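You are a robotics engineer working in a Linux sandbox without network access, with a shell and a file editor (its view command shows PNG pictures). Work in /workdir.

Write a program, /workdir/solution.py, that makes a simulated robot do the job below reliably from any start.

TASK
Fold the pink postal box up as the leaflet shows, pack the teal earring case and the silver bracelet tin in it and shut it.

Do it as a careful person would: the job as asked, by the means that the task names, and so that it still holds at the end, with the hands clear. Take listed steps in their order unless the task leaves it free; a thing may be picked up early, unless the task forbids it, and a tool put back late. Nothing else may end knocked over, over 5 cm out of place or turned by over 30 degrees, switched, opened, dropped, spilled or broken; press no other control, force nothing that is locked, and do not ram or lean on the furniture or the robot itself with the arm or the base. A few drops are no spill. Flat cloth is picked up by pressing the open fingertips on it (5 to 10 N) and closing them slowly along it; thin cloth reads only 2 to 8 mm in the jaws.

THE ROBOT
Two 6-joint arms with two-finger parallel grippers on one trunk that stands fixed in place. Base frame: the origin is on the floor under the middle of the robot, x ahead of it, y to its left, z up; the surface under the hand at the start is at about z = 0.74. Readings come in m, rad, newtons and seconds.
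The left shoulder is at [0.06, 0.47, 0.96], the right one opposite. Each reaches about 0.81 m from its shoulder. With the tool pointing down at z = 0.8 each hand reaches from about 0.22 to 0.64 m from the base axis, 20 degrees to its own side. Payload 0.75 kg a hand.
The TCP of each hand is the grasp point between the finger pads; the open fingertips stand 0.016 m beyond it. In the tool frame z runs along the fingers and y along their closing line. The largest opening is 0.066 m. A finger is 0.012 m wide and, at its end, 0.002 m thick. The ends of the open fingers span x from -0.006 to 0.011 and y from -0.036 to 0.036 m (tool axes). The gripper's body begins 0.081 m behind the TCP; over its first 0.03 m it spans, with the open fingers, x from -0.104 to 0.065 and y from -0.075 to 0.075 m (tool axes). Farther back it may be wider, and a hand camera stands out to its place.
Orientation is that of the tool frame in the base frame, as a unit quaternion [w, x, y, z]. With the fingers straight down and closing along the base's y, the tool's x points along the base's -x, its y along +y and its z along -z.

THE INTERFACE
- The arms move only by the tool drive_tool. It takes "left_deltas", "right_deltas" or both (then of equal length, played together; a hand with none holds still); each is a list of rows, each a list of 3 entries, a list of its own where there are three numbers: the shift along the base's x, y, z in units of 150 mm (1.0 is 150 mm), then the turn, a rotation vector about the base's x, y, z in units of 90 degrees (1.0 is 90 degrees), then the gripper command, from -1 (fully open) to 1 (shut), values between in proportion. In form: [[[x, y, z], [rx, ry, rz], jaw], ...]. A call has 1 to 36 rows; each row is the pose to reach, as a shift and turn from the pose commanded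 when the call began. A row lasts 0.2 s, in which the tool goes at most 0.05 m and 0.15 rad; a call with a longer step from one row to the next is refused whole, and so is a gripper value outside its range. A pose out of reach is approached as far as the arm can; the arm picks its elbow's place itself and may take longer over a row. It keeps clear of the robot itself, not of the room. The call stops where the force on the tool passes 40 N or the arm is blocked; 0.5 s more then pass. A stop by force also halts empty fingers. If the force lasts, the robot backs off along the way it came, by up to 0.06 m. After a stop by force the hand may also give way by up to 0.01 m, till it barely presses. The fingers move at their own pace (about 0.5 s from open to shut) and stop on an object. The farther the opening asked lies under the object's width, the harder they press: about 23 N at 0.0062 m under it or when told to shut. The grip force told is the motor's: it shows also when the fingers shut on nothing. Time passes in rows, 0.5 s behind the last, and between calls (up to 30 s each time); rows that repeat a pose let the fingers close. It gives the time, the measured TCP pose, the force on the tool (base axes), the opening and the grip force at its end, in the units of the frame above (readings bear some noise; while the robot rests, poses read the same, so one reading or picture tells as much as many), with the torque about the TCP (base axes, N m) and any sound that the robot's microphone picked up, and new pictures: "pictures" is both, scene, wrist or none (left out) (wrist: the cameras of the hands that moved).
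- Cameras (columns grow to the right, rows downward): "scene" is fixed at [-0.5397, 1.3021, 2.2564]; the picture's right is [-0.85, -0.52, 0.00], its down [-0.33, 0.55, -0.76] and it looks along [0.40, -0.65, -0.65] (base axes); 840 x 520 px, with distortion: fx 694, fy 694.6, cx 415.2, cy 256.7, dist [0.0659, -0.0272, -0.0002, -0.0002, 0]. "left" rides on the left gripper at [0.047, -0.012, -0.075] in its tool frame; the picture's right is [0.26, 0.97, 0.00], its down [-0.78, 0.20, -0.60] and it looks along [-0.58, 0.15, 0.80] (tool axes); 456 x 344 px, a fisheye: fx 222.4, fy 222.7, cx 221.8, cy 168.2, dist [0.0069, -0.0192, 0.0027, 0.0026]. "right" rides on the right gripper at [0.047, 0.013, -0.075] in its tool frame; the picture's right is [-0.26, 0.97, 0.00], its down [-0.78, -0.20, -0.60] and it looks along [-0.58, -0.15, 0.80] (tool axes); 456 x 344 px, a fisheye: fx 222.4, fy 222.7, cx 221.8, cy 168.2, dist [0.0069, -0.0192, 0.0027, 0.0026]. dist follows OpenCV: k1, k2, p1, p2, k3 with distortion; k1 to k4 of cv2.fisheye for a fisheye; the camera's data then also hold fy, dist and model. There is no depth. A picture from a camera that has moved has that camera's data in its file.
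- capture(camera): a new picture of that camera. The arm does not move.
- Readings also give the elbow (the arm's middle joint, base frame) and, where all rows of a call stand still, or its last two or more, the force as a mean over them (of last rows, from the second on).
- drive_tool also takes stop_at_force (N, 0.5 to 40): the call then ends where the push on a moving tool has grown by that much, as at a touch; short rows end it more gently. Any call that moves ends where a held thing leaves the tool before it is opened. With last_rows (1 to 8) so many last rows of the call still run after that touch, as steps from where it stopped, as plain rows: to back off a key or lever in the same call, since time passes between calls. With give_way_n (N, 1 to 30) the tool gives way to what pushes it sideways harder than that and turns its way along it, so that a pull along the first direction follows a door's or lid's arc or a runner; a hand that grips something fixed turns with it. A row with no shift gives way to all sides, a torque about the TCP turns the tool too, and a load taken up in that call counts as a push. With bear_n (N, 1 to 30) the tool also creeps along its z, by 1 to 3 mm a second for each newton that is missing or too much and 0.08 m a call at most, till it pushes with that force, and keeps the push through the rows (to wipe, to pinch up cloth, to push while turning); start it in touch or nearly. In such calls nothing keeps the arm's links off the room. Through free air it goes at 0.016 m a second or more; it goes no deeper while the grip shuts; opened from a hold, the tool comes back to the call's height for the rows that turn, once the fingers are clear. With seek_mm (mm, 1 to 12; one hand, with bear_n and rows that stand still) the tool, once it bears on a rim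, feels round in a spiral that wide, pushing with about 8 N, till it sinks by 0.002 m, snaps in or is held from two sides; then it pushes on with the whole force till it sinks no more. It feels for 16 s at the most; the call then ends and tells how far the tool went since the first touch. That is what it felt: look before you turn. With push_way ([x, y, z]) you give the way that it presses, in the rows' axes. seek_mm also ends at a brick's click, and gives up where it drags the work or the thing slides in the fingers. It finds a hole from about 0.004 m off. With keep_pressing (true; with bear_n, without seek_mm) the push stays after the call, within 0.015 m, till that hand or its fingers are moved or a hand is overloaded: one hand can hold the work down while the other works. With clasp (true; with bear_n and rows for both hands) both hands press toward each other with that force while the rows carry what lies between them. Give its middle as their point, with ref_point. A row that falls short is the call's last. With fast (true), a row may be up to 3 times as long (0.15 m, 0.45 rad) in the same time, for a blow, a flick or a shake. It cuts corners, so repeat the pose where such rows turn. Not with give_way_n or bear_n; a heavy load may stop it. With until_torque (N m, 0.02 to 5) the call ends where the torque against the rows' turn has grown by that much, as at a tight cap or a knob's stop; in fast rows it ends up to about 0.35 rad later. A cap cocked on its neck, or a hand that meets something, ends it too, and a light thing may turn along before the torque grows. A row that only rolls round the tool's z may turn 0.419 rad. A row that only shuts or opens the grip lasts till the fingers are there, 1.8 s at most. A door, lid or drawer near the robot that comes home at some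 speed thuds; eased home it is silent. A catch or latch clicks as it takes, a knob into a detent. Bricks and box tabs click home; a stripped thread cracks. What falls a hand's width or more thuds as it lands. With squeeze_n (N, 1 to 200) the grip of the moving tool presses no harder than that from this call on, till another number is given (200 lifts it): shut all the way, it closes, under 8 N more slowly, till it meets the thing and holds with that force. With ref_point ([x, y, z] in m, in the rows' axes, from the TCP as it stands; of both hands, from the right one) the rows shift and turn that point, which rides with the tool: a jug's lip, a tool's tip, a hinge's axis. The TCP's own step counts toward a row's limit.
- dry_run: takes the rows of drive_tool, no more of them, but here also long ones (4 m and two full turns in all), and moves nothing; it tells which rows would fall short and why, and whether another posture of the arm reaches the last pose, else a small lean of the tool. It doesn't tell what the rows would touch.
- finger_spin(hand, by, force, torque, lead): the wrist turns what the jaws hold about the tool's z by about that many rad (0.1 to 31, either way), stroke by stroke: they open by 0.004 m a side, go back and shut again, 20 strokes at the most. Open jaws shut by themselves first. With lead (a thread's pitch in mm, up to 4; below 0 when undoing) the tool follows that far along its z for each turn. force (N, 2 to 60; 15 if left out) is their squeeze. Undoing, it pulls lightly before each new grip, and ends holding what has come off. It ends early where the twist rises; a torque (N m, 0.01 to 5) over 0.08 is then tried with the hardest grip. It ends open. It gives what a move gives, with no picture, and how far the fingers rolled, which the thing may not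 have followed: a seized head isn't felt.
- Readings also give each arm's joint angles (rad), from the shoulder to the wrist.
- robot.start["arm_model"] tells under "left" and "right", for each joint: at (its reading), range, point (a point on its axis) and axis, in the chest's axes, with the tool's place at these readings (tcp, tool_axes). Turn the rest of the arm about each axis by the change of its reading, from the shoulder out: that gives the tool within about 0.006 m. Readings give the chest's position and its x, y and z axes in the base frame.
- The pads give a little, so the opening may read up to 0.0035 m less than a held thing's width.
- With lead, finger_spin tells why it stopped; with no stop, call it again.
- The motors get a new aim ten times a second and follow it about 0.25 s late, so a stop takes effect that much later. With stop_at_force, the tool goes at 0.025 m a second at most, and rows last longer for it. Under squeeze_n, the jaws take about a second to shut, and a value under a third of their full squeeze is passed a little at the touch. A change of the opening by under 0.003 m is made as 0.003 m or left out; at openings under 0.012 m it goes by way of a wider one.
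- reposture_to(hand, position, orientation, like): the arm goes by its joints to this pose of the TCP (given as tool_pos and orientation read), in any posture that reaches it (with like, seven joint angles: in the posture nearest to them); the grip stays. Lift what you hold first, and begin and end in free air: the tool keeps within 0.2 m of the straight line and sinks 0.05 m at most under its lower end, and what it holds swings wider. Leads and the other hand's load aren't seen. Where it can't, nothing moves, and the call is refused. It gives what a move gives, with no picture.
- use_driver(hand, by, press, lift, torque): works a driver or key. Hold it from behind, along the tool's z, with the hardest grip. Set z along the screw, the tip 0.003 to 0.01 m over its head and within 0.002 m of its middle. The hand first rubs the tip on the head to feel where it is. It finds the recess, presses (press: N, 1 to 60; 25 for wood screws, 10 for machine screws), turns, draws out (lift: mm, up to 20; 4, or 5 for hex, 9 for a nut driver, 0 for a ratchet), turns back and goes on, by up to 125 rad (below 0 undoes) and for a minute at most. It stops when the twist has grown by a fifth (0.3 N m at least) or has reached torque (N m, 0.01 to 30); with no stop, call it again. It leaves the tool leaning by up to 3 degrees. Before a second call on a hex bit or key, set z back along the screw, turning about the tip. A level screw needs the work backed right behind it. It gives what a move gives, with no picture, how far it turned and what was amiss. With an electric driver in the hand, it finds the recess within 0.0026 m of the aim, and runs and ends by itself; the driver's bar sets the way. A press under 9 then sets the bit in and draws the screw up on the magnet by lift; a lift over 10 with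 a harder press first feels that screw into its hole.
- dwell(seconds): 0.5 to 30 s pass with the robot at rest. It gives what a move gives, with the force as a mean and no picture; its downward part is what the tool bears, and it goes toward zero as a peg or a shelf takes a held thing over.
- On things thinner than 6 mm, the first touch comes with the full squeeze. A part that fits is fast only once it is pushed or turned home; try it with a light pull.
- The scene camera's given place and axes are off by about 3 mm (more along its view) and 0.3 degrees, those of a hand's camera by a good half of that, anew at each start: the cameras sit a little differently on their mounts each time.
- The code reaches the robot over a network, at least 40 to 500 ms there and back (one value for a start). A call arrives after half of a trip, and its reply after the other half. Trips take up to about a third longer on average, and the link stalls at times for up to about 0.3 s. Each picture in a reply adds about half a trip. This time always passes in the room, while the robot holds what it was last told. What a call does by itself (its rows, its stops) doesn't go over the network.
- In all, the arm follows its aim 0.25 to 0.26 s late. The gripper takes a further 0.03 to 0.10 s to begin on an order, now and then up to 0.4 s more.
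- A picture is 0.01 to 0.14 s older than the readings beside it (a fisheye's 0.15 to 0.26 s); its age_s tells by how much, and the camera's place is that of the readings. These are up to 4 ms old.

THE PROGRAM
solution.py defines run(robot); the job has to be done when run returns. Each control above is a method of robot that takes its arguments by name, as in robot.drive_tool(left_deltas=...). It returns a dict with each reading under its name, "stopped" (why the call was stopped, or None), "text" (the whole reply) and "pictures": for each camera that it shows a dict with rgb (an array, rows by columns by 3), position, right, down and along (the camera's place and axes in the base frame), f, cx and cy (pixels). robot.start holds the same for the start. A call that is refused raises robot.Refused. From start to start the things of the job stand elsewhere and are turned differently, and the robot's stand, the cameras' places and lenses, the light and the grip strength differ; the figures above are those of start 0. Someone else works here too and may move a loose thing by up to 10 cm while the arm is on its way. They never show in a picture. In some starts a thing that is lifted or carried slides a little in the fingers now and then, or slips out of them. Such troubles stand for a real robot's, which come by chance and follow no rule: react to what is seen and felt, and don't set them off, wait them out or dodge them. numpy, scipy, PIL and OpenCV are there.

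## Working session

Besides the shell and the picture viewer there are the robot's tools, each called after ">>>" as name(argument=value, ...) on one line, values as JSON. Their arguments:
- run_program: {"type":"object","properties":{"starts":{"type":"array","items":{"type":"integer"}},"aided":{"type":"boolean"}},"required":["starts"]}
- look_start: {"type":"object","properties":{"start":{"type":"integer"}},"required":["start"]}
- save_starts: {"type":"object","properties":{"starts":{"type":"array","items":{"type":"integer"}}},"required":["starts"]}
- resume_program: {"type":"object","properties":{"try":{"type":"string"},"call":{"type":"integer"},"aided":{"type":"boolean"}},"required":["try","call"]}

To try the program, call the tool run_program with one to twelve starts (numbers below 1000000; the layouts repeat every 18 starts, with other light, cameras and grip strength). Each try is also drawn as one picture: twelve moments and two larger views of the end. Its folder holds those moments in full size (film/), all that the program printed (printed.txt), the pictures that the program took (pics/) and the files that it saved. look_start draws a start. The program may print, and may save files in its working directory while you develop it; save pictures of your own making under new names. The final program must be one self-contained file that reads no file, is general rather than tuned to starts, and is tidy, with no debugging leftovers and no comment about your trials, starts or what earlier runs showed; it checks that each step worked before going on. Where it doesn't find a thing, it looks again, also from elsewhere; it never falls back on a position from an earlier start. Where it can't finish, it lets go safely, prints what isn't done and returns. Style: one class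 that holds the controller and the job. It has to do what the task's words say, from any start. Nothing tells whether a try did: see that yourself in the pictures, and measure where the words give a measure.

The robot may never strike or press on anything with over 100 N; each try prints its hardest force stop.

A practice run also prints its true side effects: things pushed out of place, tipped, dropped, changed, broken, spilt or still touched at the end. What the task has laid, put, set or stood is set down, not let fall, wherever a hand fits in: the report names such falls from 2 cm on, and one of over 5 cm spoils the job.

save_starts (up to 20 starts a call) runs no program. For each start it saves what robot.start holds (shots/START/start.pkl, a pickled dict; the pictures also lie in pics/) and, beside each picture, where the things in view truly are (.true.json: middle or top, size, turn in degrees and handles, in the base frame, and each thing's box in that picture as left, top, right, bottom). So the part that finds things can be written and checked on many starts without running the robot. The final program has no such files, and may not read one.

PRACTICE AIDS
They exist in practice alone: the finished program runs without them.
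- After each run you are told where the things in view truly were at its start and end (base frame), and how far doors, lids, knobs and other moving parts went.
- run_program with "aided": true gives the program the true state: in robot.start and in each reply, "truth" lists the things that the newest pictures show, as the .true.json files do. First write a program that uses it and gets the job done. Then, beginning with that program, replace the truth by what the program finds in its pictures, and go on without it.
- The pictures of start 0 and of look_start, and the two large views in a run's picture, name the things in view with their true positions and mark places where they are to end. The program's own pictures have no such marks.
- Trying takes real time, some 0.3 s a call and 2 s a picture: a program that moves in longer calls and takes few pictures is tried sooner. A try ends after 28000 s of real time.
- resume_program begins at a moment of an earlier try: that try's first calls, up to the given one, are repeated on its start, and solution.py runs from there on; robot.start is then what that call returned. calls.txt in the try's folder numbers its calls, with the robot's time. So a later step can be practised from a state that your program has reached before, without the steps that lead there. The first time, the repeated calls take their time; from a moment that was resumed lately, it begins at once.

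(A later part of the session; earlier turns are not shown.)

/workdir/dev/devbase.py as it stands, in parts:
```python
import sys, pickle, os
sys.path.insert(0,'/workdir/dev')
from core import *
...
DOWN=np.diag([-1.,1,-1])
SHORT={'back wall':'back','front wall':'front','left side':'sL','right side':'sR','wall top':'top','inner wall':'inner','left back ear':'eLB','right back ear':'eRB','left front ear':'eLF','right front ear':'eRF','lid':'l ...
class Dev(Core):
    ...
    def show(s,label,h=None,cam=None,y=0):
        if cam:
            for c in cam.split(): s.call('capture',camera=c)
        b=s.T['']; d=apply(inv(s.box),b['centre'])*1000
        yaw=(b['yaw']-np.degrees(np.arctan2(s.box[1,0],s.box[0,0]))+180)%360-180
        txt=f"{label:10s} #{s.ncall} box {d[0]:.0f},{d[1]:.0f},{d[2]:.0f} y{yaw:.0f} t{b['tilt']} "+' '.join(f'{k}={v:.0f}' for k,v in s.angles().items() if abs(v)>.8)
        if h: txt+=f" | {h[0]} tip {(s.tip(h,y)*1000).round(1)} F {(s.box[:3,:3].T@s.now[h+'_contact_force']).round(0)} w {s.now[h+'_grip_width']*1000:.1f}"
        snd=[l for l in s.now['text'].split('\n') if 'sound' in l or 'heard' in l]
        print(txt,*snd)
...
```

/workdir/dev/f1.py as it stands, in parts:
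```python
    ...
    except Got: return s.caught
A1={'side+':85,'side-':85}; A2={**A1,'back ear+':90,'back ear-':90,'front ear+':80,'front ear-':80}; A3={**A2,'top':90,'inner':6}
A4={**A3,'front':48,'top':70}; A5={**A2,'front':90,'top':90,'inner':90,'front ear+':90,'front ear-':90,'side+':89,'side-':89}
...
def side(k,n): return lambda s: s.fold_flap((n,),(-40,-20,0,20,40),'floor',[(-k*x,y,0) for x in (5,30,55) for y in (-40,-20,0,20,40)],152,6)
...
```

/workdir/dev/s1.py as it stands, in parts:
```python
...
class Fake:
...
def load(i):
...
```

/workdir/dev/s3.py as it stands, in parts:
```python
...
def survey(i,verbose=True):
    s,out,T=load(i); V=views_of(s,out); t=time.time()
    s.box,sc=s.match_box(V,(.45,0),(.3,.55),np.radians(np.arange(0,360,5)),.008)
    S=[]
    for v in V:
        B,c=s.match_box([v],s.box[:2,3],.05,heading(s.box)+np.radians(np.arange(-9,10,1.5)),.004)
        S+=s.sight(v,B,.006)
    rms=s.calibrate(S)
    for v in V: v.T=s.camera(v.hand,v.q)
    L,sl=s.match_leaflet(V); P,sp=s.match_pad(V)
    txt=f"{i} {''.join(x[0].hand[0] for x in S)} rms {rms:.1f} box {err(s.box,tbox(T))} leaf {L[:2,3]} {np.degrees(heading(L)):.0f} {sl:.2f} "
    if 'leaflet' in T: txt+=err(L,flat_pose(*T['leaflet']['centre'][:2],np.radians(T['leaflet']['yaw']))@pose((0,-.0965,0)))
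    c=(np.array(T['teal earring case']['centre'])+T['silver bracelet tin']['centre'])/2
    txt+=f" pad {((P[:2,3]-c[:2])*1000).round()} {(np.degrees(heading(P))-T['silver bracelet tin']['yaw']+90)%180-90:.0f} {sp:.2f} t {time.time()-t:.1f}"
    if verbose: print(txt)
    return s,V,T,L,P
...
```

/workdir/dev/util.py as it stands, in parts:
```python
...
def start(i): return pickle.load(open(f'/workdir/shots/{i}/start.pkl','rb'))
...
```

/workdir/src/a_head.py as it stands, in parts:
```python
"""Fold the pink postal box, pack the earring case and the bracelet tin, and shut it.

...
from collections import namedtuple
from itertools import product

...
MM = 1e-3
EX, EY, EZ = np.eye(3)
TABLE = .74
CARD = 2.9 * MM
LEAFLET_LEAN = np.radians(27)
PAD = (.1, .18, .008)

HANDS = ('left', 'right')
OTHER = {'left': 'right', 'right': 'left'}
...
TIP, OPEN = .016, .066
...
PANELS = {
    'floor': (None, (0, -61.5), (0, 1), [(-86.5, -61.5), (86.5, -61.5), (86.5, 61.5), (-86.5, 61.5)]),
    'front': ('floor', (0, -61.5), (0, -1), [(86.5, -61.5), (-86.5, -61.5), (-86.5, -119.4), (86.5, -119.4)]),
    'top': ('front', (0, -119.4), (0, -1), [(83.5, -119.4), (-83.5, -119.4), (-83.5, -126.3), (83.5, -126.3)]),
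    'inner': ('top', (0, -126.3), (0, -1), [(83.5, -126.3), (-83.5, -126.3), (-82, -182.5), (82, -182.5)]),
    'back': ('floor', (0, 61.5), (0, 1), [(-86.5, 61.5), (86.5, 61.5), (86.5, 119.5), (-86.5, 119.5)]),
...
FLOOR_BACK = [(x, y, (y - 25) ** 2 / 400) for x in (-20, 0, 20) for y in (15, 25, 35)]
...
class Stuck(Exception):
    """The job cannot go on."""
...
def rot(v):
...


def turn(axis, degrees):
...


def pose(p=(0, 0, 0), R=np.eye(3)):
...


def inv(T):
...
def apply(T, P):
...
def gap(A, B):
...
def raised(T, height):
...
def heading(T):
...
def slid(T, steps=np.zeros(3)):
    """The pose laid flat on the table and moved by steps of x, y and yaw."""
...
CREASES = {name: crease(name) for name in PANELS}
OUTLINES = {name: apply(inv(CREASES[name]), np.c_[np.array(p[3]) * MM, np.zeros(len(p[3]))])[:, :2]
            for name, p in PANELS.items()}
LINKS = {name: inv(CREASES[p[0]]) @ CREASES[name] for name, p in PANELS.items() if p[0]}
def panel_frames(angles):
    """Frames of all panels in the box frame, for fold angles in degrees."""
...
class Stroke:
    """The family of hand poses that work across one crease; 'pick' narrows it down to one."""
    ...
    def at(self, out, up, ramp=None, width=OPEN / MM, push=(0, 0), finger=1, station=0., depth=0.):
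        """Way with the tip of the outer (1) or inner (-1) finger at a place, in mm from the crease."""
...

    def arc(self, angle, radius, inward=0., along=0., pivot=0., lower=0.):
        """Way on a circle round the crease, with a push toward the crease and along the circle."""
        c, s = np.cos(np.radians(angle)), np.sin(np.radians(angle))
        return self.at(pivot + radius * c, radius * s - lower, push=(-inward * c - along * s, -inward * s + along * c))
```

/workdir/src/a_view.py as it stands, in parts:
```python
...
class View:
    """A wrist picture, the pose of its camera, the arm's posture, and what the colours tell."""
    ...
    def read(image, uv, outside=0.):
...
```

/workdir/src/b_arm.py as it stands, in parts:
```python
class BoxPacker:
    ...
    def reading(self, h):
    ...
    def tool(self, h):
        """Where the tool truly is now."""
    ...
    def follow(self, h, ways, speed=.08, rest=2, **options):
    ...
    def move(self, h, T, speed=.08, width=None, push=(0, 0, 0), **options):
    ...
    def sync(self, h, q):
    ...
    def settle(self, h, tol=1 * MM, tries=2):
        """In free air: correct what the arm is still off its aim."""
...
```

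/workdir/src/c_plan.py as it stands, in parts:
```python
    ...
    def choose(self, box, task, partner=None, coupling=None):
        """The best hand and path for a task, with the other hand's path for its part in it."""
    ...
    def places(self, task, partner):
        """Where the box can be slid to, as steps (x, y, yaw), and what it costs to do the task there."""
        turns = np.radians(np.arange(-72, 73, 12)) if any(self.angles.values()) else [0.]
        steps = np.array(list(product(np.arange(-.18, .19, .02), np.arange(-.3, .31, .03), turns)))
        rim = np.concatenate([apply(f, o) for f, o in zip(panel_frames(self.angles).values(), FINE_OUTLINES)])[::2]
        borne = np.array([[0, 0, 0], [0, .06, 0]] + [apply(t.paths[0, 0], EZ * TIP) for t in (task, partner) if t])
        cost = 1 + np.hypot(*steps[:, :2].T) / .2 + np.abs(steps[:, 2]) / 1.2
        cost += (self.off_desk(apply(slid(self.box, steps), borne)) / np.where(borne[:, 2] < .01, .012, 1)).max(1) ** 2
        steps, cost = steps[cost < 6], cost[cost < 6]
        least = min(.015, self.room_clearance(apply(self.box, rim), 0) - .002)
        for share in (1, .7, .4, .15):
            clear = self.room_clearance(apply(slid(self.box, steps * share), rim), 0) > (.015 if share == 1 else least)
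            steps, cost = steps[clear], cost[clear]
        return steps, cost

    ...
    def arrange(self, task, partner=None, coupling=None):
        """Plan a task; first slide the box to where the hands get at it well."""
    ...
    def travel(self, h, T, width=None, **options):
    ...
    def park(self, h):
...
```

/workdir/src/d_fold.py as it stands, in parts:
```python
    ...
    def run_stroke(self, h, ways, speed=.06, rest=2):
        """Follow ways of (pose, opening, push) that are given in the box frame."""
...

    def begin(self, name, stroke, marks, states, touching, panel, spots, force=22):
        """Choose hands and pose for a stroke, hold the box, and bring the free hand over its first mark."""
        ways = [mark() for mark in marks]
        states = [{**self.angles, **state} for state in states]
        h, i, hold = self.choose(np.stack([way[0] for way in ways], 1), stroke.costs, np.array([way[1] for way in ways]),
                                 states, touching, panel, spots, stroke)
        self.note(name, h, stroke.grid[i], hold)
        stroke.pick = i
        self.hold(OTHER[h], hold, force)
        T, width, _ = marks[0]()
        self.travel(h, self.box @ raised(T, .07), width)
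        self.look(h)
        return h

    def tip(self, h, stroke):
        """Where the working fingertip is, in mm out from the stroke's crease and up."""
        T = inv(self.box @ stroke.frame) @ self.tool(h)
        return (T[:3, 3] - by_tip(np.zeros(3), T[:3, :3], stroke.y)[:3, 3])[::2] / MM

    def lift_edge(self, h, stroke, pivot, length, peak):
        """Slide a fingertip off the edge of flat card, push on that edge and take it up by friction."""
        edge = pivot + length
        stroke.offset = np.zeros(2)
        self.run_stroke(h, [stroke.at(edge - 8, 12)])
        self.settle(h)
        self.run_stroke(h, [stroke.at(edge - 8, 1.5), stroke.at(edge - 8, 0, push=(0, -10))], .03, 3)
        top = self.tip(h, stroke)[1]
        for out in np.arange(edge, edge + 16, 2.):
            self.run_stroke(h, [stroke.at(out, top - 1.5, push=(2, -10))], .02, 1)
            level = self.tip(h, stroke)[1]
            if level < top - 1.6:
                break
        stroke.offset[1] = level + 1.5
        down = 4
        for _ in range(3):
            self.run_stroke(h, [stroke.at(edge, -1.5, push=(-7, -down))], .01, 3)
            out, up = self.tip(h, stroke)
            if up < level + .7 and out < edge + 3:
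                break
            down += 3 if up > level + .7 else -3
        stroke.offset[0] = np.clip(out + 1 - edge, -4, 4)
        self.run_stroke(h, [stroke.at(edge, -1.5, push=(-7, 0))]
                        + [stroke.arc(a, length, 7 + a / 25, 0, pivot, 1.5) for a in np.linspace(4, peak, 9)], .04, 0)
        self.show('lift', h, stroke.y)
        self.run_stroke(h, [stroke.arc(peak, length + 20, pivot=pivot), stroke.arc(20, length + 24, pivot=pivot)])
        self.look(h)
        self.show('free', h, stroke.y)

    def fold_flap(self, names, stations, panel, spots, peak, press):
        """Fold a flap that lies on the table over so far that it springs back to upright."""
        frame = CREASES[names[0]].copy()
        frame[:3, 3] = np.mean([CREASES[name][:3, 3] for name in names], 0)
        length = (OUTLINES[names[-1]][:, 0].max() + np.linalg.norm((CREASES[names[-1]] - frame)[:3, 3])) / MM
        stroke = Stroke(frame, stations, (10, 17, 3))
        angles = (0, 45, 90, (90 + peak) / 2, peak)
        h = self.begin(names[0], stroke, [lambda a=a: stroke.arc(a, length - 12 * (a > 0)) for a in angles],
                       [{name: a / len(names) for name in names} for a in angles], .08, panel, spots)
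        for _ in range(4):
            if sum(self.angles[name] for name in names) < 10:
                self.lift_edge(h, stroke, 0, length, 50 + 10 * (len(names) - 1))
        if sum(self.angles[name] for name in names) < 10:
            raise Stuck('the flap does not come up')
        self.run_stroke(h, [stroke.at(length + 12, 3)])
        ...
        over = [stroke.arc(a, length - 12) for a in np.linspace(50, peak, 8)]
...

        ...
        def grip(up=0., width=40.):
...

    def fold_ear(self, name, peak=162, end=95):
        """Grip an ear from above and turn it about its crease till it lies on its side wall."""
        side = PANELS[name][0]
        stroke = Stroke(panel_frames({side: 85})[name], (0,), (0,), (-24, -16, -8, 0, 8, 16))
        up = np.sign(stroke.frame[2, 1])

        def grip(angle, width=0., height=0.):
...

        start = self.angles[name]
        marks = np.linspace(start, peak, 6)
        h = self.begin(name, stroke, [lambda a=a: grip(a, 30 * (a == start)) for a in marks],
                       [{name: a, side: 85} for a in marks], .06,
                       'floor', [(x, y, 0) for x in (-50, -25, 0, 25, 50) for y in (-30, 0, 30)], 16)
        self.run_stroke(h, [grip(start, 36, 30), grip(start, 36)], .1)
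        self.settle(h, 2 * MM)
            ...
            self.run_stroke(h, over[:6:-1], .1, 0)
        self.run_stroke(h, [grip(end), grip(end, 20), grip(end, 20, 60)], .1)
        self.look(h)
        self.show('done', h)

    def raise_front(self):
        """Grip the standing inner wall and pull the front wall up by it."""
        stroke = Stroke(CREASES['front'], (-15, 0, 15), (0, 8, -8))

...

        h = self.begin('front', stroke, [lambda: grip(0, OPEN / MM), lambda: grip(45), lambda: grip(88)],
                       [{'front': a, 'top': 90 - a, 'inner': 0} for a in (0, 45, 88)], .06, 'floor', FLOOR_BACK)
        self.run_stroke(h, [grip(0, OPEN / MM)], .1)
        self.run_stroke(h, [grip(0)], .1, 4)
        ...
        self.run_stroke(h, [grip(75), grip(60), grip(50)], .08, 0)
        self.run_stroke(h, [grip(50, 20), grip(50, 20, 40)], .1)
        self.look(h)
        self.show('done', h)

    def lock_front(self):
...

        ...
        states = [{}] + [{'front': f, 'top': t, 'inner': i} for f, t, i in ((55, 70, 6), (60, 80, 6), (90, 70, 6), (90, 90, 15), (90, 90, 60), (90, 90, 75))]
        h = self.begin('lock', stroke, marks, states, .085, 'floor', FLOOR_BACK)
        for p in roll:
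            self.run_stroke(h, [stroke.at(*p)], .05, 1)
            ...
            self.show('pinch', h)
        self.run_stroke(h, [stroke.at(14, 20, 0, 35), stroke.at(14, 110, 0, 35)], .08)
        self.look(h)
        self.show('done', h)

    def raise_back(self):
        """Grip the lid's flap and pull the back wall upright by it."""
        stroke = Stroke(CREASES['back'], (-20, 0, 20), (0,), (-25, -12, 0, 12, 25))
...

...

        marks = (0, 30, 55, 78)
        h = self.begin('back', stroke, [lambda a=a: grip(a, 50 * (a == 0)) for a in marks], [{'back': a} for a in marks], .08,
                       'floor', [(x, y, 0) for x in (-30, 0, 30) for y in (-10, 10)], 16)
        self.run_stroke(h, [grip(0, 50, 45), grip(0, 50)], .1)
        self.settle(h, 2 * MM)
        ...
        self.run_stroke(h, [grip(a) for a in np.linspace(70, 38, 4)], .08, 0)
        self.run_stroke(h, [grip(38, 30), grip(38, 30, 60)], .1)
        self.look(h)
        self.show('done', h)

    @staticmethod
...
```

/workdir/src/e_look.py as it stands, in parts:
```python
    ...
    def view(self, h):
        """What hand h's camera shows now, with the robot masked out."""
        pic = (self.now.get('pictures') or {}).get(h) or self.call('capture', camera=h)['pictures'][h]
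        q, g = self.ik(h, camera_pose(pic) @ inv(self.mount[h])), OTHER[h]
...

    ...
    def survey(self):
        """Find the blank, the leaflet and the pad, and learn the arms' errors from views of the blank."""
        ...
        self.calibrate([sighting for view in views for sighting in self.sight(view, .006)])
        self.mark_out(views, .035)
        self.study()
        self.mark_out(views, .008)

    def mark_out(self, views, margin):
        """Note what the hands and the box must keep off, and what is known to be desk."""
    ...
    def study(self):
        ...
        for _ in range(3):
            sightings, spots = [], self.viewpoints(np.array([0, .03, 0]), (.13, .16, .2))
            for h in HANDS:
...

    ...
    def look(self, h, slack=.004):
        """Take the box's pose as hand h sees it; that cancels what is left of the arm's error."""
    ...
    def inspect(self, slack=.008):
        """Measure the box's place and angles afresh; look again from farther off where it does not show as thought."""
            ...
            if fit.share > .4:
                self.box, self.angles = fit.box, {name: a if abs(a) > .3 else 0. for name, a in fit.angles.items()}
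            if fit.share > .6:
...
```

```bash
cd /workdir; python3 - <<'E'
p='/workdir/src/e_look.py'; s=open(p).read()
s=s.replace("""        self.mark_out(views, .035)
""","""        self.mark_out(views, .035)
        for view in views[-2:]:
            self.lens[view.hand], view.cover = view, view.hidden
""")
s=s.replace("a if abs(a) > .3 else 0.","a if abs(a) > 2.5 else 0.")
open(p,'w').write(s)
p='/workdir/src/a_head.py'; s=open(p).read()
s=s.replace("LEAFLET_LEAN = np.radians(27)\n","LEAFLET, LEAFLET_LEAN = (.42, .297), np.radians(27)\n")
open(p,'w').write(s)
p='/workdir/src/c_plan.py'; s=open(p).read()
s=s.replace("if any(self.angles.values()) else [0.]","if self.handles() else [0.]")
open(p,'w').write(s)

p='/workdir/src/d_fold.py'; s=open(p).read()
a=s.index("    def begin("); b=s.index("    def tip(")
s=s[:a]+'''    def stroke_task(self, stroke, ways, states, touching):
        return self.task(np.stack([way[0] for way in ways], 1), stroke.costs, np.array([way[1] for way in ways]), states, touching)

    def begin(self, stroke, marks, states, touching, spots, force=22, askew=0.):
        """Plan a stroke, hold the box down with one hand, and bring the other over the first mark."""
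        task, holds = self.stroke_task(stroke, [mark() for mark in marks], states, touching), self.holds(spots, states)
        along = apply(inv(stroke.frame) @ holds.paths[:, 0], EZ * TIP)[:, 0, 1] / MM
        plan = self.arrange(task, holds, askew * (np.float32(along - stroke.grid[task.picks, :1]) / 35) ** 2)
        h, stroke.pick = plan.hand, task.picks[plan.path]
        self.note('stroke', stroke.grid[stroke.pick], holds.paths[plan.other, 0])
        self.hold(OTHER[h], holds.paths[plan.other, 0], force)
        T, width, _ = marks[0]()
        self.travel(h, self.box @ raised(T, .07), width, pictures='wrist')
        self.look(h)
        return h

    def peak(self, name, angle, goal, first):
        """How far to bend a crease over: a second time by as much more as it sprang back too far."""
        return self.peaks[name] + np.clip((goal - angle) / .65, 0, 18) if name in self.peaks else first

    def handles(self):
        """The walls that the box can be taken by."""
        return ['front'] if self.angles['inner'] > 80 else [name for name in ('side+', 'side-') if self.angles[name] > 70]

    def carrying(self, step):
        """Ways to slide the box by a step: by a wall that stands or, while it is flat, under a fingertip."""
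        strokes = {wall: Stroke(CREASES[wall], (-30, 0, 30), (0, 10, -10)) for wall in self.handles()}
        ways = [stroke.at(-3.4 if wall == 'front' else 35 / np.tan(np.radians(self.angles[wall])), 42, finger=0, depth=16)[0]
                for wall, stroke in strokes.items()]
        grips = self.task(np.concatenate(ways)[:, None], np.concatenate([stroke.costs for stroke in strokes.values()]),
                          np.array([.04]), [{}], .06) if ways else self.holds([(0, 30, 0)])
        moves = inv(slid(self.box)) @ slid(self.box, np.outer(np.linspace(0, 1, 5), step))
        return grips._replace(paths=moves @ grips.paths, widths=np.resize(grips.widths, 5))

    def slide(self, step):
        task = self.carrying(step)
        plan = self.choose(self.box, task)
        h, path = plan.hand, task.paths[plan.path]
        self.note('slide', plan, step)
        self.park(OTHER[h])
        if self.handles():
            self.travel(h, self.box @ raised(path[0], .06), .04, pictures='wrist')
            self.look(h)
            self.move(h, self.box @ path[0])
            self.settle(h, 2 * MM)
            self.move(h, self.box @ path[0], .1, 0., rest=4)
            path = raised(self.box @ path, .002)
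            self.follow(h, [(T, 0., np.zeros(3)) for T in path], .07)
            self.box = slid(self.box, step)
            self.follow(h, [(T, .04, np.zeros(3)) for T in (path[-1], path[-1], raised(path[-1], .07))], .1)
        else:
            self.hold(h, path[0], 10)
            self.follow(h, [(T, 0., -10 * EZ) for T in self.box @ path], .05)
            self.box = slid(self.box, step)
        self.inspect(.012)

'''+s[b:]
a=s.index("    def fold_flap("); b=s.index("    def fold_ear(")
s=s[:a]+'''    def fold_flap(self, names, stations, spots, goal, first, press):
        """Fold a flap over so far that it springs back to the goal; it may bend at two creases that lie close."""
        frame = CREASES[names[0]].copy()
        frame[:3, 3] = np.mean([CREASES[name][:3, 3] for name in names], 0)
        length = (OUTLINES[names[-1]][:, 0].max() + np.linalg.norm((CREASES[names[-1]] - frame)[:3, 3])) / MM

        def bent():
            return sum(self.angles[name] for name in names)

        stroke, peak = Stroke(frame, stations, (10, 17, 3)), self.peak(names[0], bent(), goal, first)
        angles = np.maximum([0, 45, 90, (90 + peak) / 2, peak], bent() - 22)
        h = self.begin(stroke, [lambda a=a: stroke.arc(a, length - 12 * (a > angles[0])) for a in angles],
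                       [{names[0]: max(a, bent())} for a in angles], .08, spots, askew=len(stations) > 1)
        for _ in range(4):
            if bent() < 12:
                self.loose[names[0]], self.angles[names[0]] = (0, 35), 22.
                self.lift_edge(h, stroke, length, 50 + 10 * (len(names) - 1))
                self.look(h)
        if bent() < 12:
            raise Stuck('the flap does not come up')
        low = max(bent() - 22, 3)
        self.loose.update({name: (0, 110) for name in names})
        self.loose.update({name: (-45, 0) for name in LINKS if PANELS[name][0] == names[0] and 'ear' in name})
        self.run_stroke(h, [stroke.arc(low, length + 12)])
        self.run_stroke(h, [stroke.arc(low, length - 4), stroke.arc(low + 9, length - 13), stroke.arc(low + 27, length - 16)], .04, 0)
        over = [stroke.arc(a, length - 12) for a in np.linspace(max(50, low + 30), peak, 8)]
        for _ in range(2 if press else 1):
            self.run_stroke(h, over + [stroke.arc(peak, length - 12, along=press)], .08, 8)
            self.show('over', h, stroke.y)
            self.run_stroke(h, over[::-1], .12, 0)
        self.peaks[names[0]], self.angles[names[0]] = peak, goal
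        self.run_stroke(h, [stroke.arc(50, length + 20), stroke.arc(70, length + 60)], .1, 0)

'''+s[b:]
s=s.replace('''    def lift_edge(self, h, stroke, pivot, length, peak):''','''    def lift_edge(self, h, stroke, edge, peak):''')
s=s.replace("        edge = pivot + length\n","")
s=s.replace("stroke.arc(a, length, 7 + a / 25, 0, pivot, 1.5)","stroke.arc(a, edge, 7 + a / 25, lower=1.5)")
s=s.replace("""        self.run_stroke(h, [stroke.arc(peak, length + 20, pivot=pivot), stroke.arc(20, length + 24, pivot=pivot)])
        self.look(h)
        self.show('free', h, stroke.y)
""","""        self.run_stroke(h, [stroke.arc(peak, edge + 20), stroke.arc(20, edge + 24)])
""")
s=s.replace("def fold_ear(self, name, peak=162, end=95):","def fold_ear(self, name, goal, first):")
s=s.replace("""        stroke = Stroke(panel_frames({side: 85})[name], (0,), (0,), (-24, -16, -8, 0, 8, 16))
""","""        stroke = Stroke(panel_frames(self.angles)[name], (0,), (0,), (-24, -16, -8, 0, 8, 16))
""").replace("        side = PANELS[name][0]\n","")
s=s.replace("""        marks = np.linspace(start, peak, 6)
        h = self.begin(name, stroke, [lambda a=a: grip(a, 30 * (a == start)) for a in marks],
                       [{name: a, side: 85} for a in marks], .06,
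                       'floor', [(x, y, 0) for x in (-50, -25, 0, 25, 50) for y in (-30, 0, 30)], 16)
""","""        peak = self.peak(name, start, goal, first)
        marks = np.linspace(start, peak, 6)
        h = self.begin(stroke, [lambda a=a: grip(a, 36 * (a == start)) for a in marks], [{name: a} for a in marks], .06,
                       [(x, y, 0) for x in (-50, -25, 0, 25, 50) for y in (-30, 0, 30)], 16)
        self.loose[name] = (start, 110)
""")
s=s.replace("""        self.run_stroke(h, [grip(end), grip(end, 20), grip(end, 20, 60)], .1)
        self.look(h)
        self.show('done', h)
""","""        self.peaks[name], self.angles[name] = peak, goal
        self.run_stroke(h, [grip(goal + 4), grip(goal + 4, 20), grip(goal + 4, 20, 60)], .1, 0)
""")
s=s.replace("""        h = self.begin('front', stroke, [lambda: grip(0, OPEN / MM), lambda: grip(45), lambda: grip(88)],
                       [{'front': a, 'top': 90 - a, 'inner': 0} for a in (0, 45, 88)], .06, 'floor', FLOOR_BACK)
""","""        h = self.begin(stroke, [lambda: grip(0, OPEN / MM), lambda: grip(45), lambda: grip(88)],
                       [{'front': a, 'top': 90 - a, 'inner': 0} for a in (0, 45, 88)], .06, FLOOR_BACK)
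        self.loose.update(front=(0, 70), top=(30, 100))
""")
s=s.replace("""        self.run_stroke(h, [grip(50, 20), grip(50, 20, 40)], .1)
        self.look(h)
        self.show('done', h)
""","""        self.run_stroke(h, [grip(50, 20), grip(50, 20, 40)], .1, 0)
        self.angles.update(front=48., top=62.)
""")
s=s.replace("h = self.begin('lock', stroke, marks, states, .085, 'floor', FLOOR_BACK)\n","h = self.begin(stroke, marks, states, .085, FLOOR_BACK)\n        self.loose.update(front=(45, 90), inner=(10, 90), top=(60, 100))\n")
s=s.replace("""        self.run_stroke(h, [stroke.at(14, 20, 0, 35), stroke.at(14, 110, 0, 35)], .08)
        self.look(h)
        self.show('done', h)
""","""        self.run_stroke(h, [stroke.at(14, 20, 0, 35), stroke.at(14, 110, 0, 35)], .08, 0)
        self.angles.update({name: 90. for name in ('front', 'top', 'inner', 'front ear+', 'front ear-')})
""")
s=s.replace("""        h = self.begin('back', stroke, [lambda a=a: grip(a, 50 * (a == 0)) for a in marks], [{'back': a} for a in marks], .08,
                       'floor', [(x, y, 0) for x in (-30, 0, 30) for y in (-10, 10)], 16)
""","""        h = self.begin(stroke, [lambda a=a: grip(a, 50 * (a == 0)) for a in marks], [{'back': a} for a in marks], .08,
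                       [(x, y, 0) for x in (-30, 0, 30) for y in (-10, 10)], 16)
        self.loose.update(back=(0, 50), flap=(30, 70))
""")
s=s.replace("""        self.run_stroke(h, [grip(38, 30), grip(38, 30, 60)], .1)
        self.look(h)
        self.show('done', h)
""","""        self.run_stroke(h, [grip(38, 30), grip(38, 30, 60)], .1, 0)
        self.angles['back'] = 28.
""")
open(p,'w').write(s)
p='/workdir/src/a_head.py'; s=open(p).read()
s=s.replace("def arc(self, angle, radius, inward=0., along=0., pivot=0., lower=0.):","def arc(self, angle, radius, inward=0., along=0., lower=0.):").replace("pivot + radius * c","radius * c")
open(p,'w').write(s)
E
cat > src/f_job.py <<'E'

    # ---------------------------------------------------------------- the job

    def recover(self):
        """After a stop: make the commands known again and draw both hands back from the card."""
        for h in HANDS:
            self.held[h] = False
            self.sync(h, self.ik(h, self.reading(h)))
        for h in sorted(HANDS, key=lambda h: -self.tool(h)[2, 3]):
            T = self.tool(h)
            if T[2, 3] < TABLE + .2:
                width = max(self.now[h + '_grip_width'], .015)
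                self.follow(h, [(U, width, np.zeros(3)) for U in (T, T, raised(T @ pose(-.04 * EZ), .01), raised(T @ pose(-.06 * EZ), .06))])

    def achieve(self, what, done, action, tries=5):
        """Do a step, and do it again until it is seen to have worked."""
        for _ in range(tries):
            if done():
                return
            self.note('step', what)
            try:
                action()
            except Stuck as trouble:
                print(f'{what}: {trouble}')
                self.recover()
            self.inspect()
        if not done():
            raise Stuck(f'{what} did not work')

    def steps(self):
        """The leaflet's steps: what is to be done, the test of it, and the action."""
        def reaches(least, *names):
            return lambda: sum(self.angles[name] for name in names) >= least

        far = sorted(((1, '+'), (-1, '-')), key=lambda side: -side[0] * self.box[0, 0])
        for k, mark in far:
            spots = [(-k * x, y, 0) for x in (5, 30, 55) for y in (-40, -20, 0, 20, 40)]
            yield 'raising a side', reaches(83, 'side' + mark), \
                partial(self.fold_flap, ['side' + mark], (-40, -20, 0, 20, 40), spots, 86, 153, 6)
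        for (_, mark), (ear, least, goal, first) in product(far[::-1], (('back ear', 78, 90, 162), ('front ear', 68, 79, 142))):
            yield 'turning an ear in', reaches(least, ear + mark), partial(self.fold_ear, ear + mark, goal, first)
        yield 'creasing the inner wall', reaches(80, 'top', 'inner'), \
            partial(self.fold_flap, ['top', 'inner'], (-8, 0, 8), FLOOR_BACK, 92, 165, 6)
        yield 'raising the front wall', reaches(35, 'front'), self.raise_front
        yield 'locking the inner wall', lambda: reaches(255, 'front', 'top', 'inner')() and self.angles['front'] > 84, self.lock_front
        for k, mark in far:
            spots = [(-k * x, y, 0) for x in (-10, 20, 50) for y in (140, 160, 180, 200, 220)]
            yield 'raising a wing', reaches(88, 'wing' + mark), partial(self.fold_flap, ['wing' + mark], [20 * k], spots, 96, 160, 4)
        spots = [(x, y, 0) for x in (-30, 0, 30) for y in (135, 150, 165)]
        yield 'raising the flap', reaches(42, 'flap'), partial(self.fold_flap, ['flap'], (-30, -15, 0, 15, 30), spots, 52, 105, 0)
        yield 'raising the back wall', reaches(15, 'back'), self.raise_back
E
sed -i 's/^from itertools import product/from functools import partial\nfrom itertools import product/' src/a_head.py
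cat > dev/dev2.py <<'E'
import sys, pickle, os, glob, time, copy
SRC=''.join(open(f).read() for f in sorted(glob.glob('/workdir/src/[a-y]_*.py')))
_p=f'/tmp/_all_{os.getpid()}.py'; open(_p,'w').write(SRC)
exec(compile(SRC,_p,'exec'))
sys.path.insert(0,'/workdir/dev')
np.set_printoptions(suppress=True,precision=3,linewidth=200)
TN={'back wall':'back','front wall':'front','left side':'side-','right side':'side+','wall top':'top','inner wall':'inner','left back ear':'back ear-','right back ear':'back ear+','left front ear':'front ear-','right front ear':'front ear+','lid':'lid','lid flap':'flap','left lid wing':'wing-','right lid wing':'wing+'}
AB={'back ear-':'eB-','back ear+':'eB+','front ear-':'eF-','front ear+':'eF+','side-':'s-','side+':'s+','wing-':'w-','wing+':'w+'}
def flat_pose(x,y,yaw): return pose((x,y,TABLE),rot(EZ*yaw))
def fmt(v,n=0): return ','.join(f'{x:.{n}f}' for x in v)
class Dev(BoxPacker):
    """truth is only printed, never used"""
    quiet=True; tpose=None; stepno=0
    def __init__(s,robot):
        s.log=[('start',{},robot.start,None)]; s.ncall=0; s.states={}; s.fits=[]; s.shown={}; s.t0=time.time()
        if robot.start.get('t',1)==0: super().__init__(robot)
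        else: s.robot=robot; s.now=robot.start
        s.T={}; s.tang={}; s.upd(robot.start); s.out=open('detail.txt','w')
    def p(s,*a): print(*a,file=s.out,flush=True)
    def upd(s,r):
        if r.get('truth'):
            s.seen={}
            for t in r['truth']:
                n=t['name'].replace('pink postal box','').strip(); s.T[n]=t
                if n in TN: s.tang[TN[n]]=t['now']; s.seen[TN[n]]=t
            if len(s.seen)>=3: s.tpose=s.fitbox()
    def titems(s):
        return {k:pose(np.array(s.T[n]['centre'])-EZ*.009,turn(EZ,s.T[n]['yaw'])) for k,n in (('case','teal earring case'),('tin','silver bracelet tin'))}
    def fitbox(s):
        F=panel_frames(s.tang); A=np.array([F[n][:3,3] for n in s.seen]); B=np.array([t['pivot'] for t in s.seen.values()])
        a,b=A.mean(0),B.mean(0); A=A-a; B=B-b
        yaw=np.arctan2((A[:,0]*B[:,1]-A[:,1]*B[:,0]).sum(),(A[:,:2]*B[:,:2]).sum())
        p=b-rot(EZ*yaw)@a
        return flat_pose(p[0],p[1],yaw)
    def call(s,name,**k):
        r=super().call(name,**k); s.ncall+=1; s.upd(r)
        for l in r.get('text','').split('\n'):
            if l and not l.startswith(('left_','right_','chest','t:','left joints','right joints')) and name!='capture': s.p('   >>',s.ncall,l[:150])
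        s.log.append((name,{},r,dict(tool={h:s.tool(h) for h in HANDS},box=s.box,tpose=s.tpose,tang=dict(s.tang),angles=dict(s.angles),n=s.ncall)))
        return r
    def save(s):
        s.states[s.ncall]=pickle.dumps({k:v for k,v in s.__dict__.items() if k not in('robot','log','states','sightings','lens','out','fits','t0')})
    def back(s,run,call,start=None):
        f=glob.glob(f'/workdir/runs/{run:03d}_start'+('*' if start is None else str(start)))[0]
        st=pickle.load(open(f+'/states.pkl','rb')); s.__dict__.update(pickle.loads(st[call])); s.now={k:v for k,v in s.now.items() if k!='pictures'}
        s.lens={h:s.unpack(v) for h,v in st['lens'].items()}; s.sightings=[]
        for v in s.lens.values(): v.cover=v.hidden
    @staticmethod
    def pack_view(v): return (v.pic,v.T,v.hand,v.q,v.hidden)
    @staticmethod
    def unpack(p):
        v=View(*p[:4]); v.hidden=p[4]; v.cover|=v.hidden; return v
    def dump(s):
        for e in s.log[1:]: e[2].pop('pictures',None); e[2].pop('truth',None)
        s.states['lens']={h:s.pack_view(v) for h,v in s.lens.items()}
        pickle.dump((s.log,s.mount),open('log.pkl','wb')); pickle.dump(s.states,open('states.pkl','wb')); pickle.dump(s.fits,open('fits.pkl','wb'))
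    def perr(s,B):
        if s.tpose is None: return ''
        d=gap(inv(s.tpose)@B,np.eye(4)); return f'{fmt(d[:3]*1e3)},{np.degrees(d[5]):.1f}'
    def note(s,what,*a):
        n=f'#{s.ncall}'
        if what=='step': s.save(); s.p(f'== {a[0]} {n} t={s.now["t"]:.0f} real={time.time()-s.t0:.0f}')
        elif what=='plan': s.p(f'plan {a[0].hand} {a[0].cost:.1f} at {fmt(s.box[:2,3],2)},{np.degrees(heading(s.box))%360:.0f}')
        elif what=='stroke': s.p(f'  stroke {fmt(a[0])} hold {fmt(apply(a[1],EZ*TIP)[:2]*1e3)} z {fmt(a[1][:3,2],1)}')
        elif what=='slide': s.p(f'slide {n} {a[0].hand} {a[0].cost:.1f} by {fmt(a[1][:2],2)},{np.degrees(a[1][2]):.0f}')
        elif what=='route':
            if a[0]>1.5: s.p(f'  route {n} cost {a[0]:.1f}')
        elif what=='sight': s.p(f'  sight {a[0].hand[0]} {a[1].share:.2f} {a[1].count}'); s.fits.append(dict(what=what,n=s.ncall,views=[s.pack_view(a[0])],fit=a[1]._asdict(),tpose=s.tpose,tang=dict(s.tang)))
        elif what=='still': s.p('still',np.array(a[0])*1e3,''.join(a[1]))
        elif what=='calib': s.p(f'calib {n} rms {np.sqrt(np.mean(a[0]**2)):.2f} box {s.perr(s.box)}',*[h[0]+' '+fmt(np.degrees(s.calib[h][:6]),1) for h in HANDS])
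        elif what=='marks': s.p(f'pad {fmt(a[0][:2,3],3)} {a[1]:.2f} leaflet {fmt(a[2][:2,3],3)},{np.degrees(heading(a[2])):.0f} {a[3]:.2f}')
        elif what in('look','inspect'):
            V,f=a; B=V[0].T@inv(f.cameras[0])@f.box if what=='look' else f.box
            ang=' '.join(f'{AB.get(k,k)}={v:.0f}'+(f'({s.tang[k]:.0f})' if k in s.tang else '')+('!' if abs(v-s.tang.get(k,v))>4 else '') for k,v in f.angles.items() if k in s.loose or what=='inspect' and abs(v-s.tang.get(k,v))>2.5)
            s.p(f'  {what} {n} {V[0].hand[0] if what=="look" else ""} sh {f.share:.2f} n {f.count} err {s.perr(B)} {ang}')
            s.fits.append(dict(what=what,n=s.ncall,views=[s.pack_view(v) for v in V],fit=f._asdict(),tpose=s.tpose,tang=dict(s.tang),box=s.box,angles=dict(s.angles),loose=dict(s.loose)))
        else: s.p(what,n,*a)
    def recover(s):
        import traceback; s.p('RECOVER',s.ncall,sys.exc_info()[1],[x.name for x in traceback.extract_tb(sys.exc_info()[2])[1:]]); super().recover()
    def show(s,label,h=None,y=0,cam=None):
        if s.quiet is True or s.quiet and label not in s.quiet or s.tpose is None: return
        for c in (cam or h or 'scene').split(): s.call('capture',camera=c)
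        b=s.T.get('',{})
        txt=f"    {label:6s}#{s.ncall} box {s.perr(s.box)}"+(f" t{b['tilt']}" if b.get('tilt') else '')+' '+' '.join(f'{AB.get(k,k)}={v:.0f}' for k,v in s.tang.items() if abs(v-s.shown.get(k,0))>.8)
        s.shown.update({k:v for k,v in s.tang.items() if abs(v-s.shown.get(k,0))>.8})
        if h:
            T=inv(s.tpose)@s.tool(h); x=(4.5-5.5*np.tanh(8*T[2,0]))*MM
            txt+=f" | {h[0]} {fmt(apply(T,[x,y,TIP])*1000,1)} F {fmt(s.box[:3,:3].T@s.now[h+'_contact_force'])} w{s.now[h+'_grip_width']*1000:.0f}"
        s.p(txt)
    def go(s,first=0,last=99):
        for k,step in enumerate(s.steps()):
            if first<=k<=last: s.stepno=k; s.achieve(*step)
        s.save(); s.p('END',s.ncall,'t',s.now['t'],'real',round(time.time()-s.t0))
def main(robot,f):
    s=Dev(robot)
    try: f(s)
    except Stuck as e:
        import traceback; s.p('STUCK',s.ncall,e,[(x.name,x.lineno) for x in traceback.extract_tb(e.__traceback__)[2:]]); print('STUCK',e)
    finally: s.dump()
E
cat > dev/f4.py <<'E'
# offline: sequence of plans on the surveyed layouts with ideal outcomes
from dev2 import *
import s1
class Got(Exception): pass
class Sim(Dev):
    def __init__(s,i):
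        BoxPacker.__init__(s,s1.Fake(pickle.load(open(f'/workdir/runs/053_start{i}/survey.pkl','rb'))[2]))
        B,L,P=pickle.load(open('/workdir/dev/layouts.pkl','rb'))[i]; s.box=B; s.txt=f'{i}:'; s.nm=0
        s.match_pad=lambda v:(P,1); s.match_leaflet=lambda v:(L,1); s.mark_out([],.008)
    def note(s,what,*a):
        if what=='plan': s.txt+=f' {a[0].hand[0]}{a[0].cost:.1f}'
    def slide(s,step): s.box=slid(s.box,step); s.nm+=1; s.txt+=f' [{fmt(s.box[:2,3]*100)},{np.degrees(heading(s.box))%360:.0f}]'
    def hold(s,*a): raise Got
def sim(i):
    s=Sim(i); t=time.time()
    for what,done,act in s.steps():
        try: act()
        except Got: pass
        except Stuck: s.txt+='!!'
        if isinstance(act,partial):
            if act.func==s.fold_flap: s.angles[act.args[0][0]]=act.args[3]
            else: s.angles[act.args[0]]=act.args[1]
        elif act==s.raise_front: s.angles.update(front=48,top=62)
        elif act==s.lock_front: s.angles.update({n:90. for n in ('front','top','inner','front ear+','front ear-')})
    return s.txt+f' moves {s.nm} {time.time()-t:.0f}s'
if __name__=='__main__':
    from multiprocessing import Pool
    with Pool(2) as p:
        for t in p.imap(sim,[int(a) for a in sys.argv[1:]] or range(12)): print(t,flush=True)
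E
cd dev; export OMP_NUM_THREADS=1; time python3 f4.py
```

```text
0: [33,13,156] l3.2 [39,7,156] l2.3 r0.2 l0.2 [37,4,156] r0.1 [33,4,168] l0.3 l3.9 l0.5 [35,7,180] l1.7 r0.6 [35,10,204] r1.0 [31,7,192] r2.1 r0.4 moves 7 25s
1: l1.5 r3.5 r0.2 l1.2 [35,6,234] l0.3 l0.1 l4.5 l0.5 [35,6,210] l1.5 [35,9,186] r0.6 r2.9 [37,9,198] r2.3 [37,6,210] r0.2 moves 5 18s
2: l1.6 [45,-0,184] r2.8 r0.4 l0.4 [35,3,136] r0.2 [37,-0,100] r0.2 [43,-0,172] l1.2 l0.2 [39,3,184] l1.5 r1.7 [37,12,208] r0.6 r3.1 [37,6,208] r0.2 moves 7 26s
3: [33,11,160] l3.3 [41,5,160] l2.3 r1.7 l0.2 [37,5,148] r0.1 [37,5,184] l0.2 l2.0 l0.2 [35,8,196] l1.5 r2.0 r1.5 r3.8 r2.1 moves 5 22s
4: l2.7 [36,12,139] l2.4 [42,3,151] r0.2 l0.2 r2.3 [36,3,175] l0.3 [38,3,175] l1.1 l0.4 [34,6,175] l1.7 r0.6 [34,15,211] r0.7 r2.7 [32,9,211] r0.2 moves 7 23s
5: [37,6,175] l2.8 [45,-0,175] l2.8 r0.4 l0.3 [37,-3,175] r0.1 [33,3,175] l0.3 [37,6,103] l1.6 l0.2 [35,-0,151] l1.5 r1.9 [33,9,211] r0.6 r2.5 r0.2 moves 7 27s
6: l1.7 [38,10,151] l2.4 l2.9 l0.6 [40,1,151] r0.1 [40,1,91] r0.2 [34,7,103] l2.2 l0.2 [36,10,175] l2.1 r0.7 [36,10,199] r1.2 r4.0 [34,4,199] r0.2 moves 7 30s
7: [44,-3,152] r2.2 l2.7 r2.2 l0.2 r0.3 [38,-6,116] r0.3 [36,6,104] l2.2 l0.2 [36,6,176] l1.7 r0.6 [36,12,212] r0.6 r2.7 r2.0 moves 5 22s
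8: l2.7 r3.0 r0.2 l1.1 [37,7,154] r2.1 [39,7,190] l0.2 l1.2 l0.4 l2.0 r1.9 [37,10,214] r0.8 r3.2 r0.6 moves 3 16s
9: [49,0,143] r1.8 l3.5 [41,3,155] r0.3 l0.2 r2.3 [39,6,179] l0.2 l1.9 l0.2 [35,6,191] l1.5 r0.8 r1.7 r2.2 r2.5 moves 4 18s
10: [31,15,191] l2.4 [35,15,131] l2.3 [41,6,155] r0.5 l0.2 [41,6,107] r0.2 [37,9,167] l1.3 l1.8 l0.3 [35,12,179] l1.8 [31,30,203] l0.8 [37,21,203] r0.8 [35,27,191] r3.8 [33,15,215] r2.5 moves 10 23s
11: l2.8 [34,17,135] l2.4 [36,11,183] r0.4 l0.9 [38,11,111] r0.3 [38,11,39] r0.2 [42,8,111] l1.6 l0.9 [40,8,171] l1.8 r0.6 [38,17,195] r1.1 r4.9 [36,14,219] r0.5 moves 8 23s
real	2m18.961s
user	3m53.456s
sys	0m31.437s
```

```bash
cd /workdir; sed -i 's/cost = 1 + np.hypot/cost = 1.5 + np.hypot/' src/c_plan.py; cat > solution.py <<'E'
import sys; sys.path.insert(0,'/workdir/dev')
from dev2 import *
def job(s):
    s.survey(); s.go()
def run(robot): main(robot,job)
E
```

```text
(no output)
```

>>> run_program(starts=[3], aided=true)

```text
start 3: the program ran to its end; ended at 1290 s after 498 calls; force stops 3, the hardest at 40 N; side effects: none; picture: runs/054_start3/film.png
truly, at the start (base frame, m): pink postal box middle [0.387, 0.05, 0.741], turned 160.0 degrees; teal earring case middle [0.391, -0.354, 0.757], turned 170.0 degrees; pink postal box inside top [0.387, 0.048, 0.743], turned 160.0 degrees; silver bracelet tin middle [0.366, -0.441, 0.757], turned 164.0 degrees; pink postal box back wall middle [0.356, -0.035, 0.741], turned to -0.0 degrees (shut 90.0, open 0.0); grey order pad middle [0.378, -0.398, 0.744], turned 164.0 degrees; pink postal box right side middle [0.279, 0.09, 0.741], turned to -0.0 degrees (shut 90.0, open 0.0); pink postal box right back ear middle [0.248, 0.008, 0.741],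 turned to 0.0 degrees (shut 90.0, open 0.0); pink postal box front wall middle [0.419, 0.135, 0.741], turned to -0.0 degrees (shut 90.0, open 0.0); pink postal box left side middle [0.496, 0.01, 0.741], turned to -0.0 degrees (shut 90.0, open 0.0); pink postal box lid flap middle [0.298, -0.191, 0.741], turned to -0.0 degrees (shut 90.0, open 0.0); pink postal box lid middle [0.326, -0.115, 0.741], turned to -0.0 degrees (shut 90.0, open 0.0); pink postal box right front ear middle [0.309, 0.172, 0.741], turned to -0.0 degrees (shut 90.0, open 0.0); pink postal box left back ear middle [0.465, -0.072, 0.741], turned to 0.0 degrees (shut 90.0, open 0.0); pink postal box wall top middle [0.43, 0.165, 0.741], turned to -0.0 degrees (shut 90.0, open 0.0); pink postal box left lid wing middle [0.421, -0.154, 0.741], turned to 0.0 degrees (shut 90.0, open 0.0)
truly, at the end (base frame, m): pink postal box middle [0.322, 0.046, 0.741], turned -164.0 degrees; teal earring case middle [0.391, -0.354, 0.757], turned 170.0 degrees; pink postal box inside top [0.322, 0.044, 0.743], turned -164.0 degrees; silver bracelet tin middle [0.366, -0.441, 0.757], turned 164.0 degrees; pink postal box lid flap middle [0.377, -0.145, 0.868], turned to 41.4 degrees (shut 90.0, open 0.0); pink postal box right lid wing middle [0.284, -0.114, 0.822], turned to 95.1 degrees (shut 90.0, open 0.0); pink postal box right back ear middle [0.283, -0.029, 0.771], turned to 84.6 degrees (shut 90.0, open 0.0); pink postal box lid middle [0.365, -0.104, 0.805], turned to 17.8 degrees (shut 90.0, open 0.0); pink postal box left lid wing middle [0.438, -0.07, 0.822], turned to 96.0 degrees (shut 90.0, open 0.0); pink postal box wall top middle [0.305, 0.102, 0.8], turned to 81.7 degrees (shut 90.0, open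 0.0); pink postal box right side middle [0.238, 0.021, 0.771], turned to 88.7 degrees (shut 90.0, open 0.0); pink postal box left back ear middle [0.394, 0.003, 0.771], turned to 84.6 degrees (shut 90.0, open 0.0); pink postal box back wall middle [0.346, -0.039, 0.754], turned to 25.5 degrees (shut 90.0, open 0.0); pink postal box inner wall middle [0.306, 0.098, 0.772], turned to 97.6 degrees (shut 90.0, open 0.0); pink postal box front wall middle [0.304, 0.105, 0.771], turned to 89.6 degrees (shut 90.0, open 0.0); pink postal box left side middle [0.405, 0.07, 0.771], turned to 89.4 degrees (shut 90.0, open 0.0)
truly, parts that move: pink postal box back wall turns from 90 (shut) to 0 (open) degrees: -0 at the start, -0.2 to 62 on the way, 25.5 at the end; pink postal box right side turns from 90 (shut) to 0 (open) degrees: -0 at the start, -0.1 to 148.3 on the way, 88.7 at the end; pink postal box right back ear turns from 90 (shut) to 0 (open) degrees: 0 at the start, -32.8 to 145.2 on the way, 84.6 at the end; pink postal box front wall turns from 90 (shut) to 0 (open) degrees: -0 at the start, -0 to 95.8 on the way, 89.6 at the end; pink postal box left side turns from 90 (shut) to 0 (open) degrees: -0 at the start, -0.1 to 147.7 on the way, 89.4 at the end; pink postal box lid flap turns from 90 (shut) to 0 (open) degrees: -0 at the start, -0.2 to 98.3 on the way, 41.4 at the end; pink postal box lid turns from 90 (shut) to 0 (open) degrees: -0 at the start, -0.1 to 24.8 on the way, 17.8 at the end; pink postal box right front ear turns from 90 (shut) to 0 (open) degrees: -0 at the start, -32.8 to 128.2 on the way, 89.9 at the end
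locking the inner wall: stopped in row 3 (left hand): the force on the tool passed its limit at 40 N (the readings are from after the stop); the commanded pose is now the measured one
locking the inner wall: stopped in row 3 (left hand): the force on the tool passed its limit at 40 N (the readings are from after the stop); the commanded pose is now the measured one
locking the inner wall: stopped in row 3 (left hand): the force on the tool passed its limit at 40 N (the readings are from after the stop); the commanded pose is now the measured one
```

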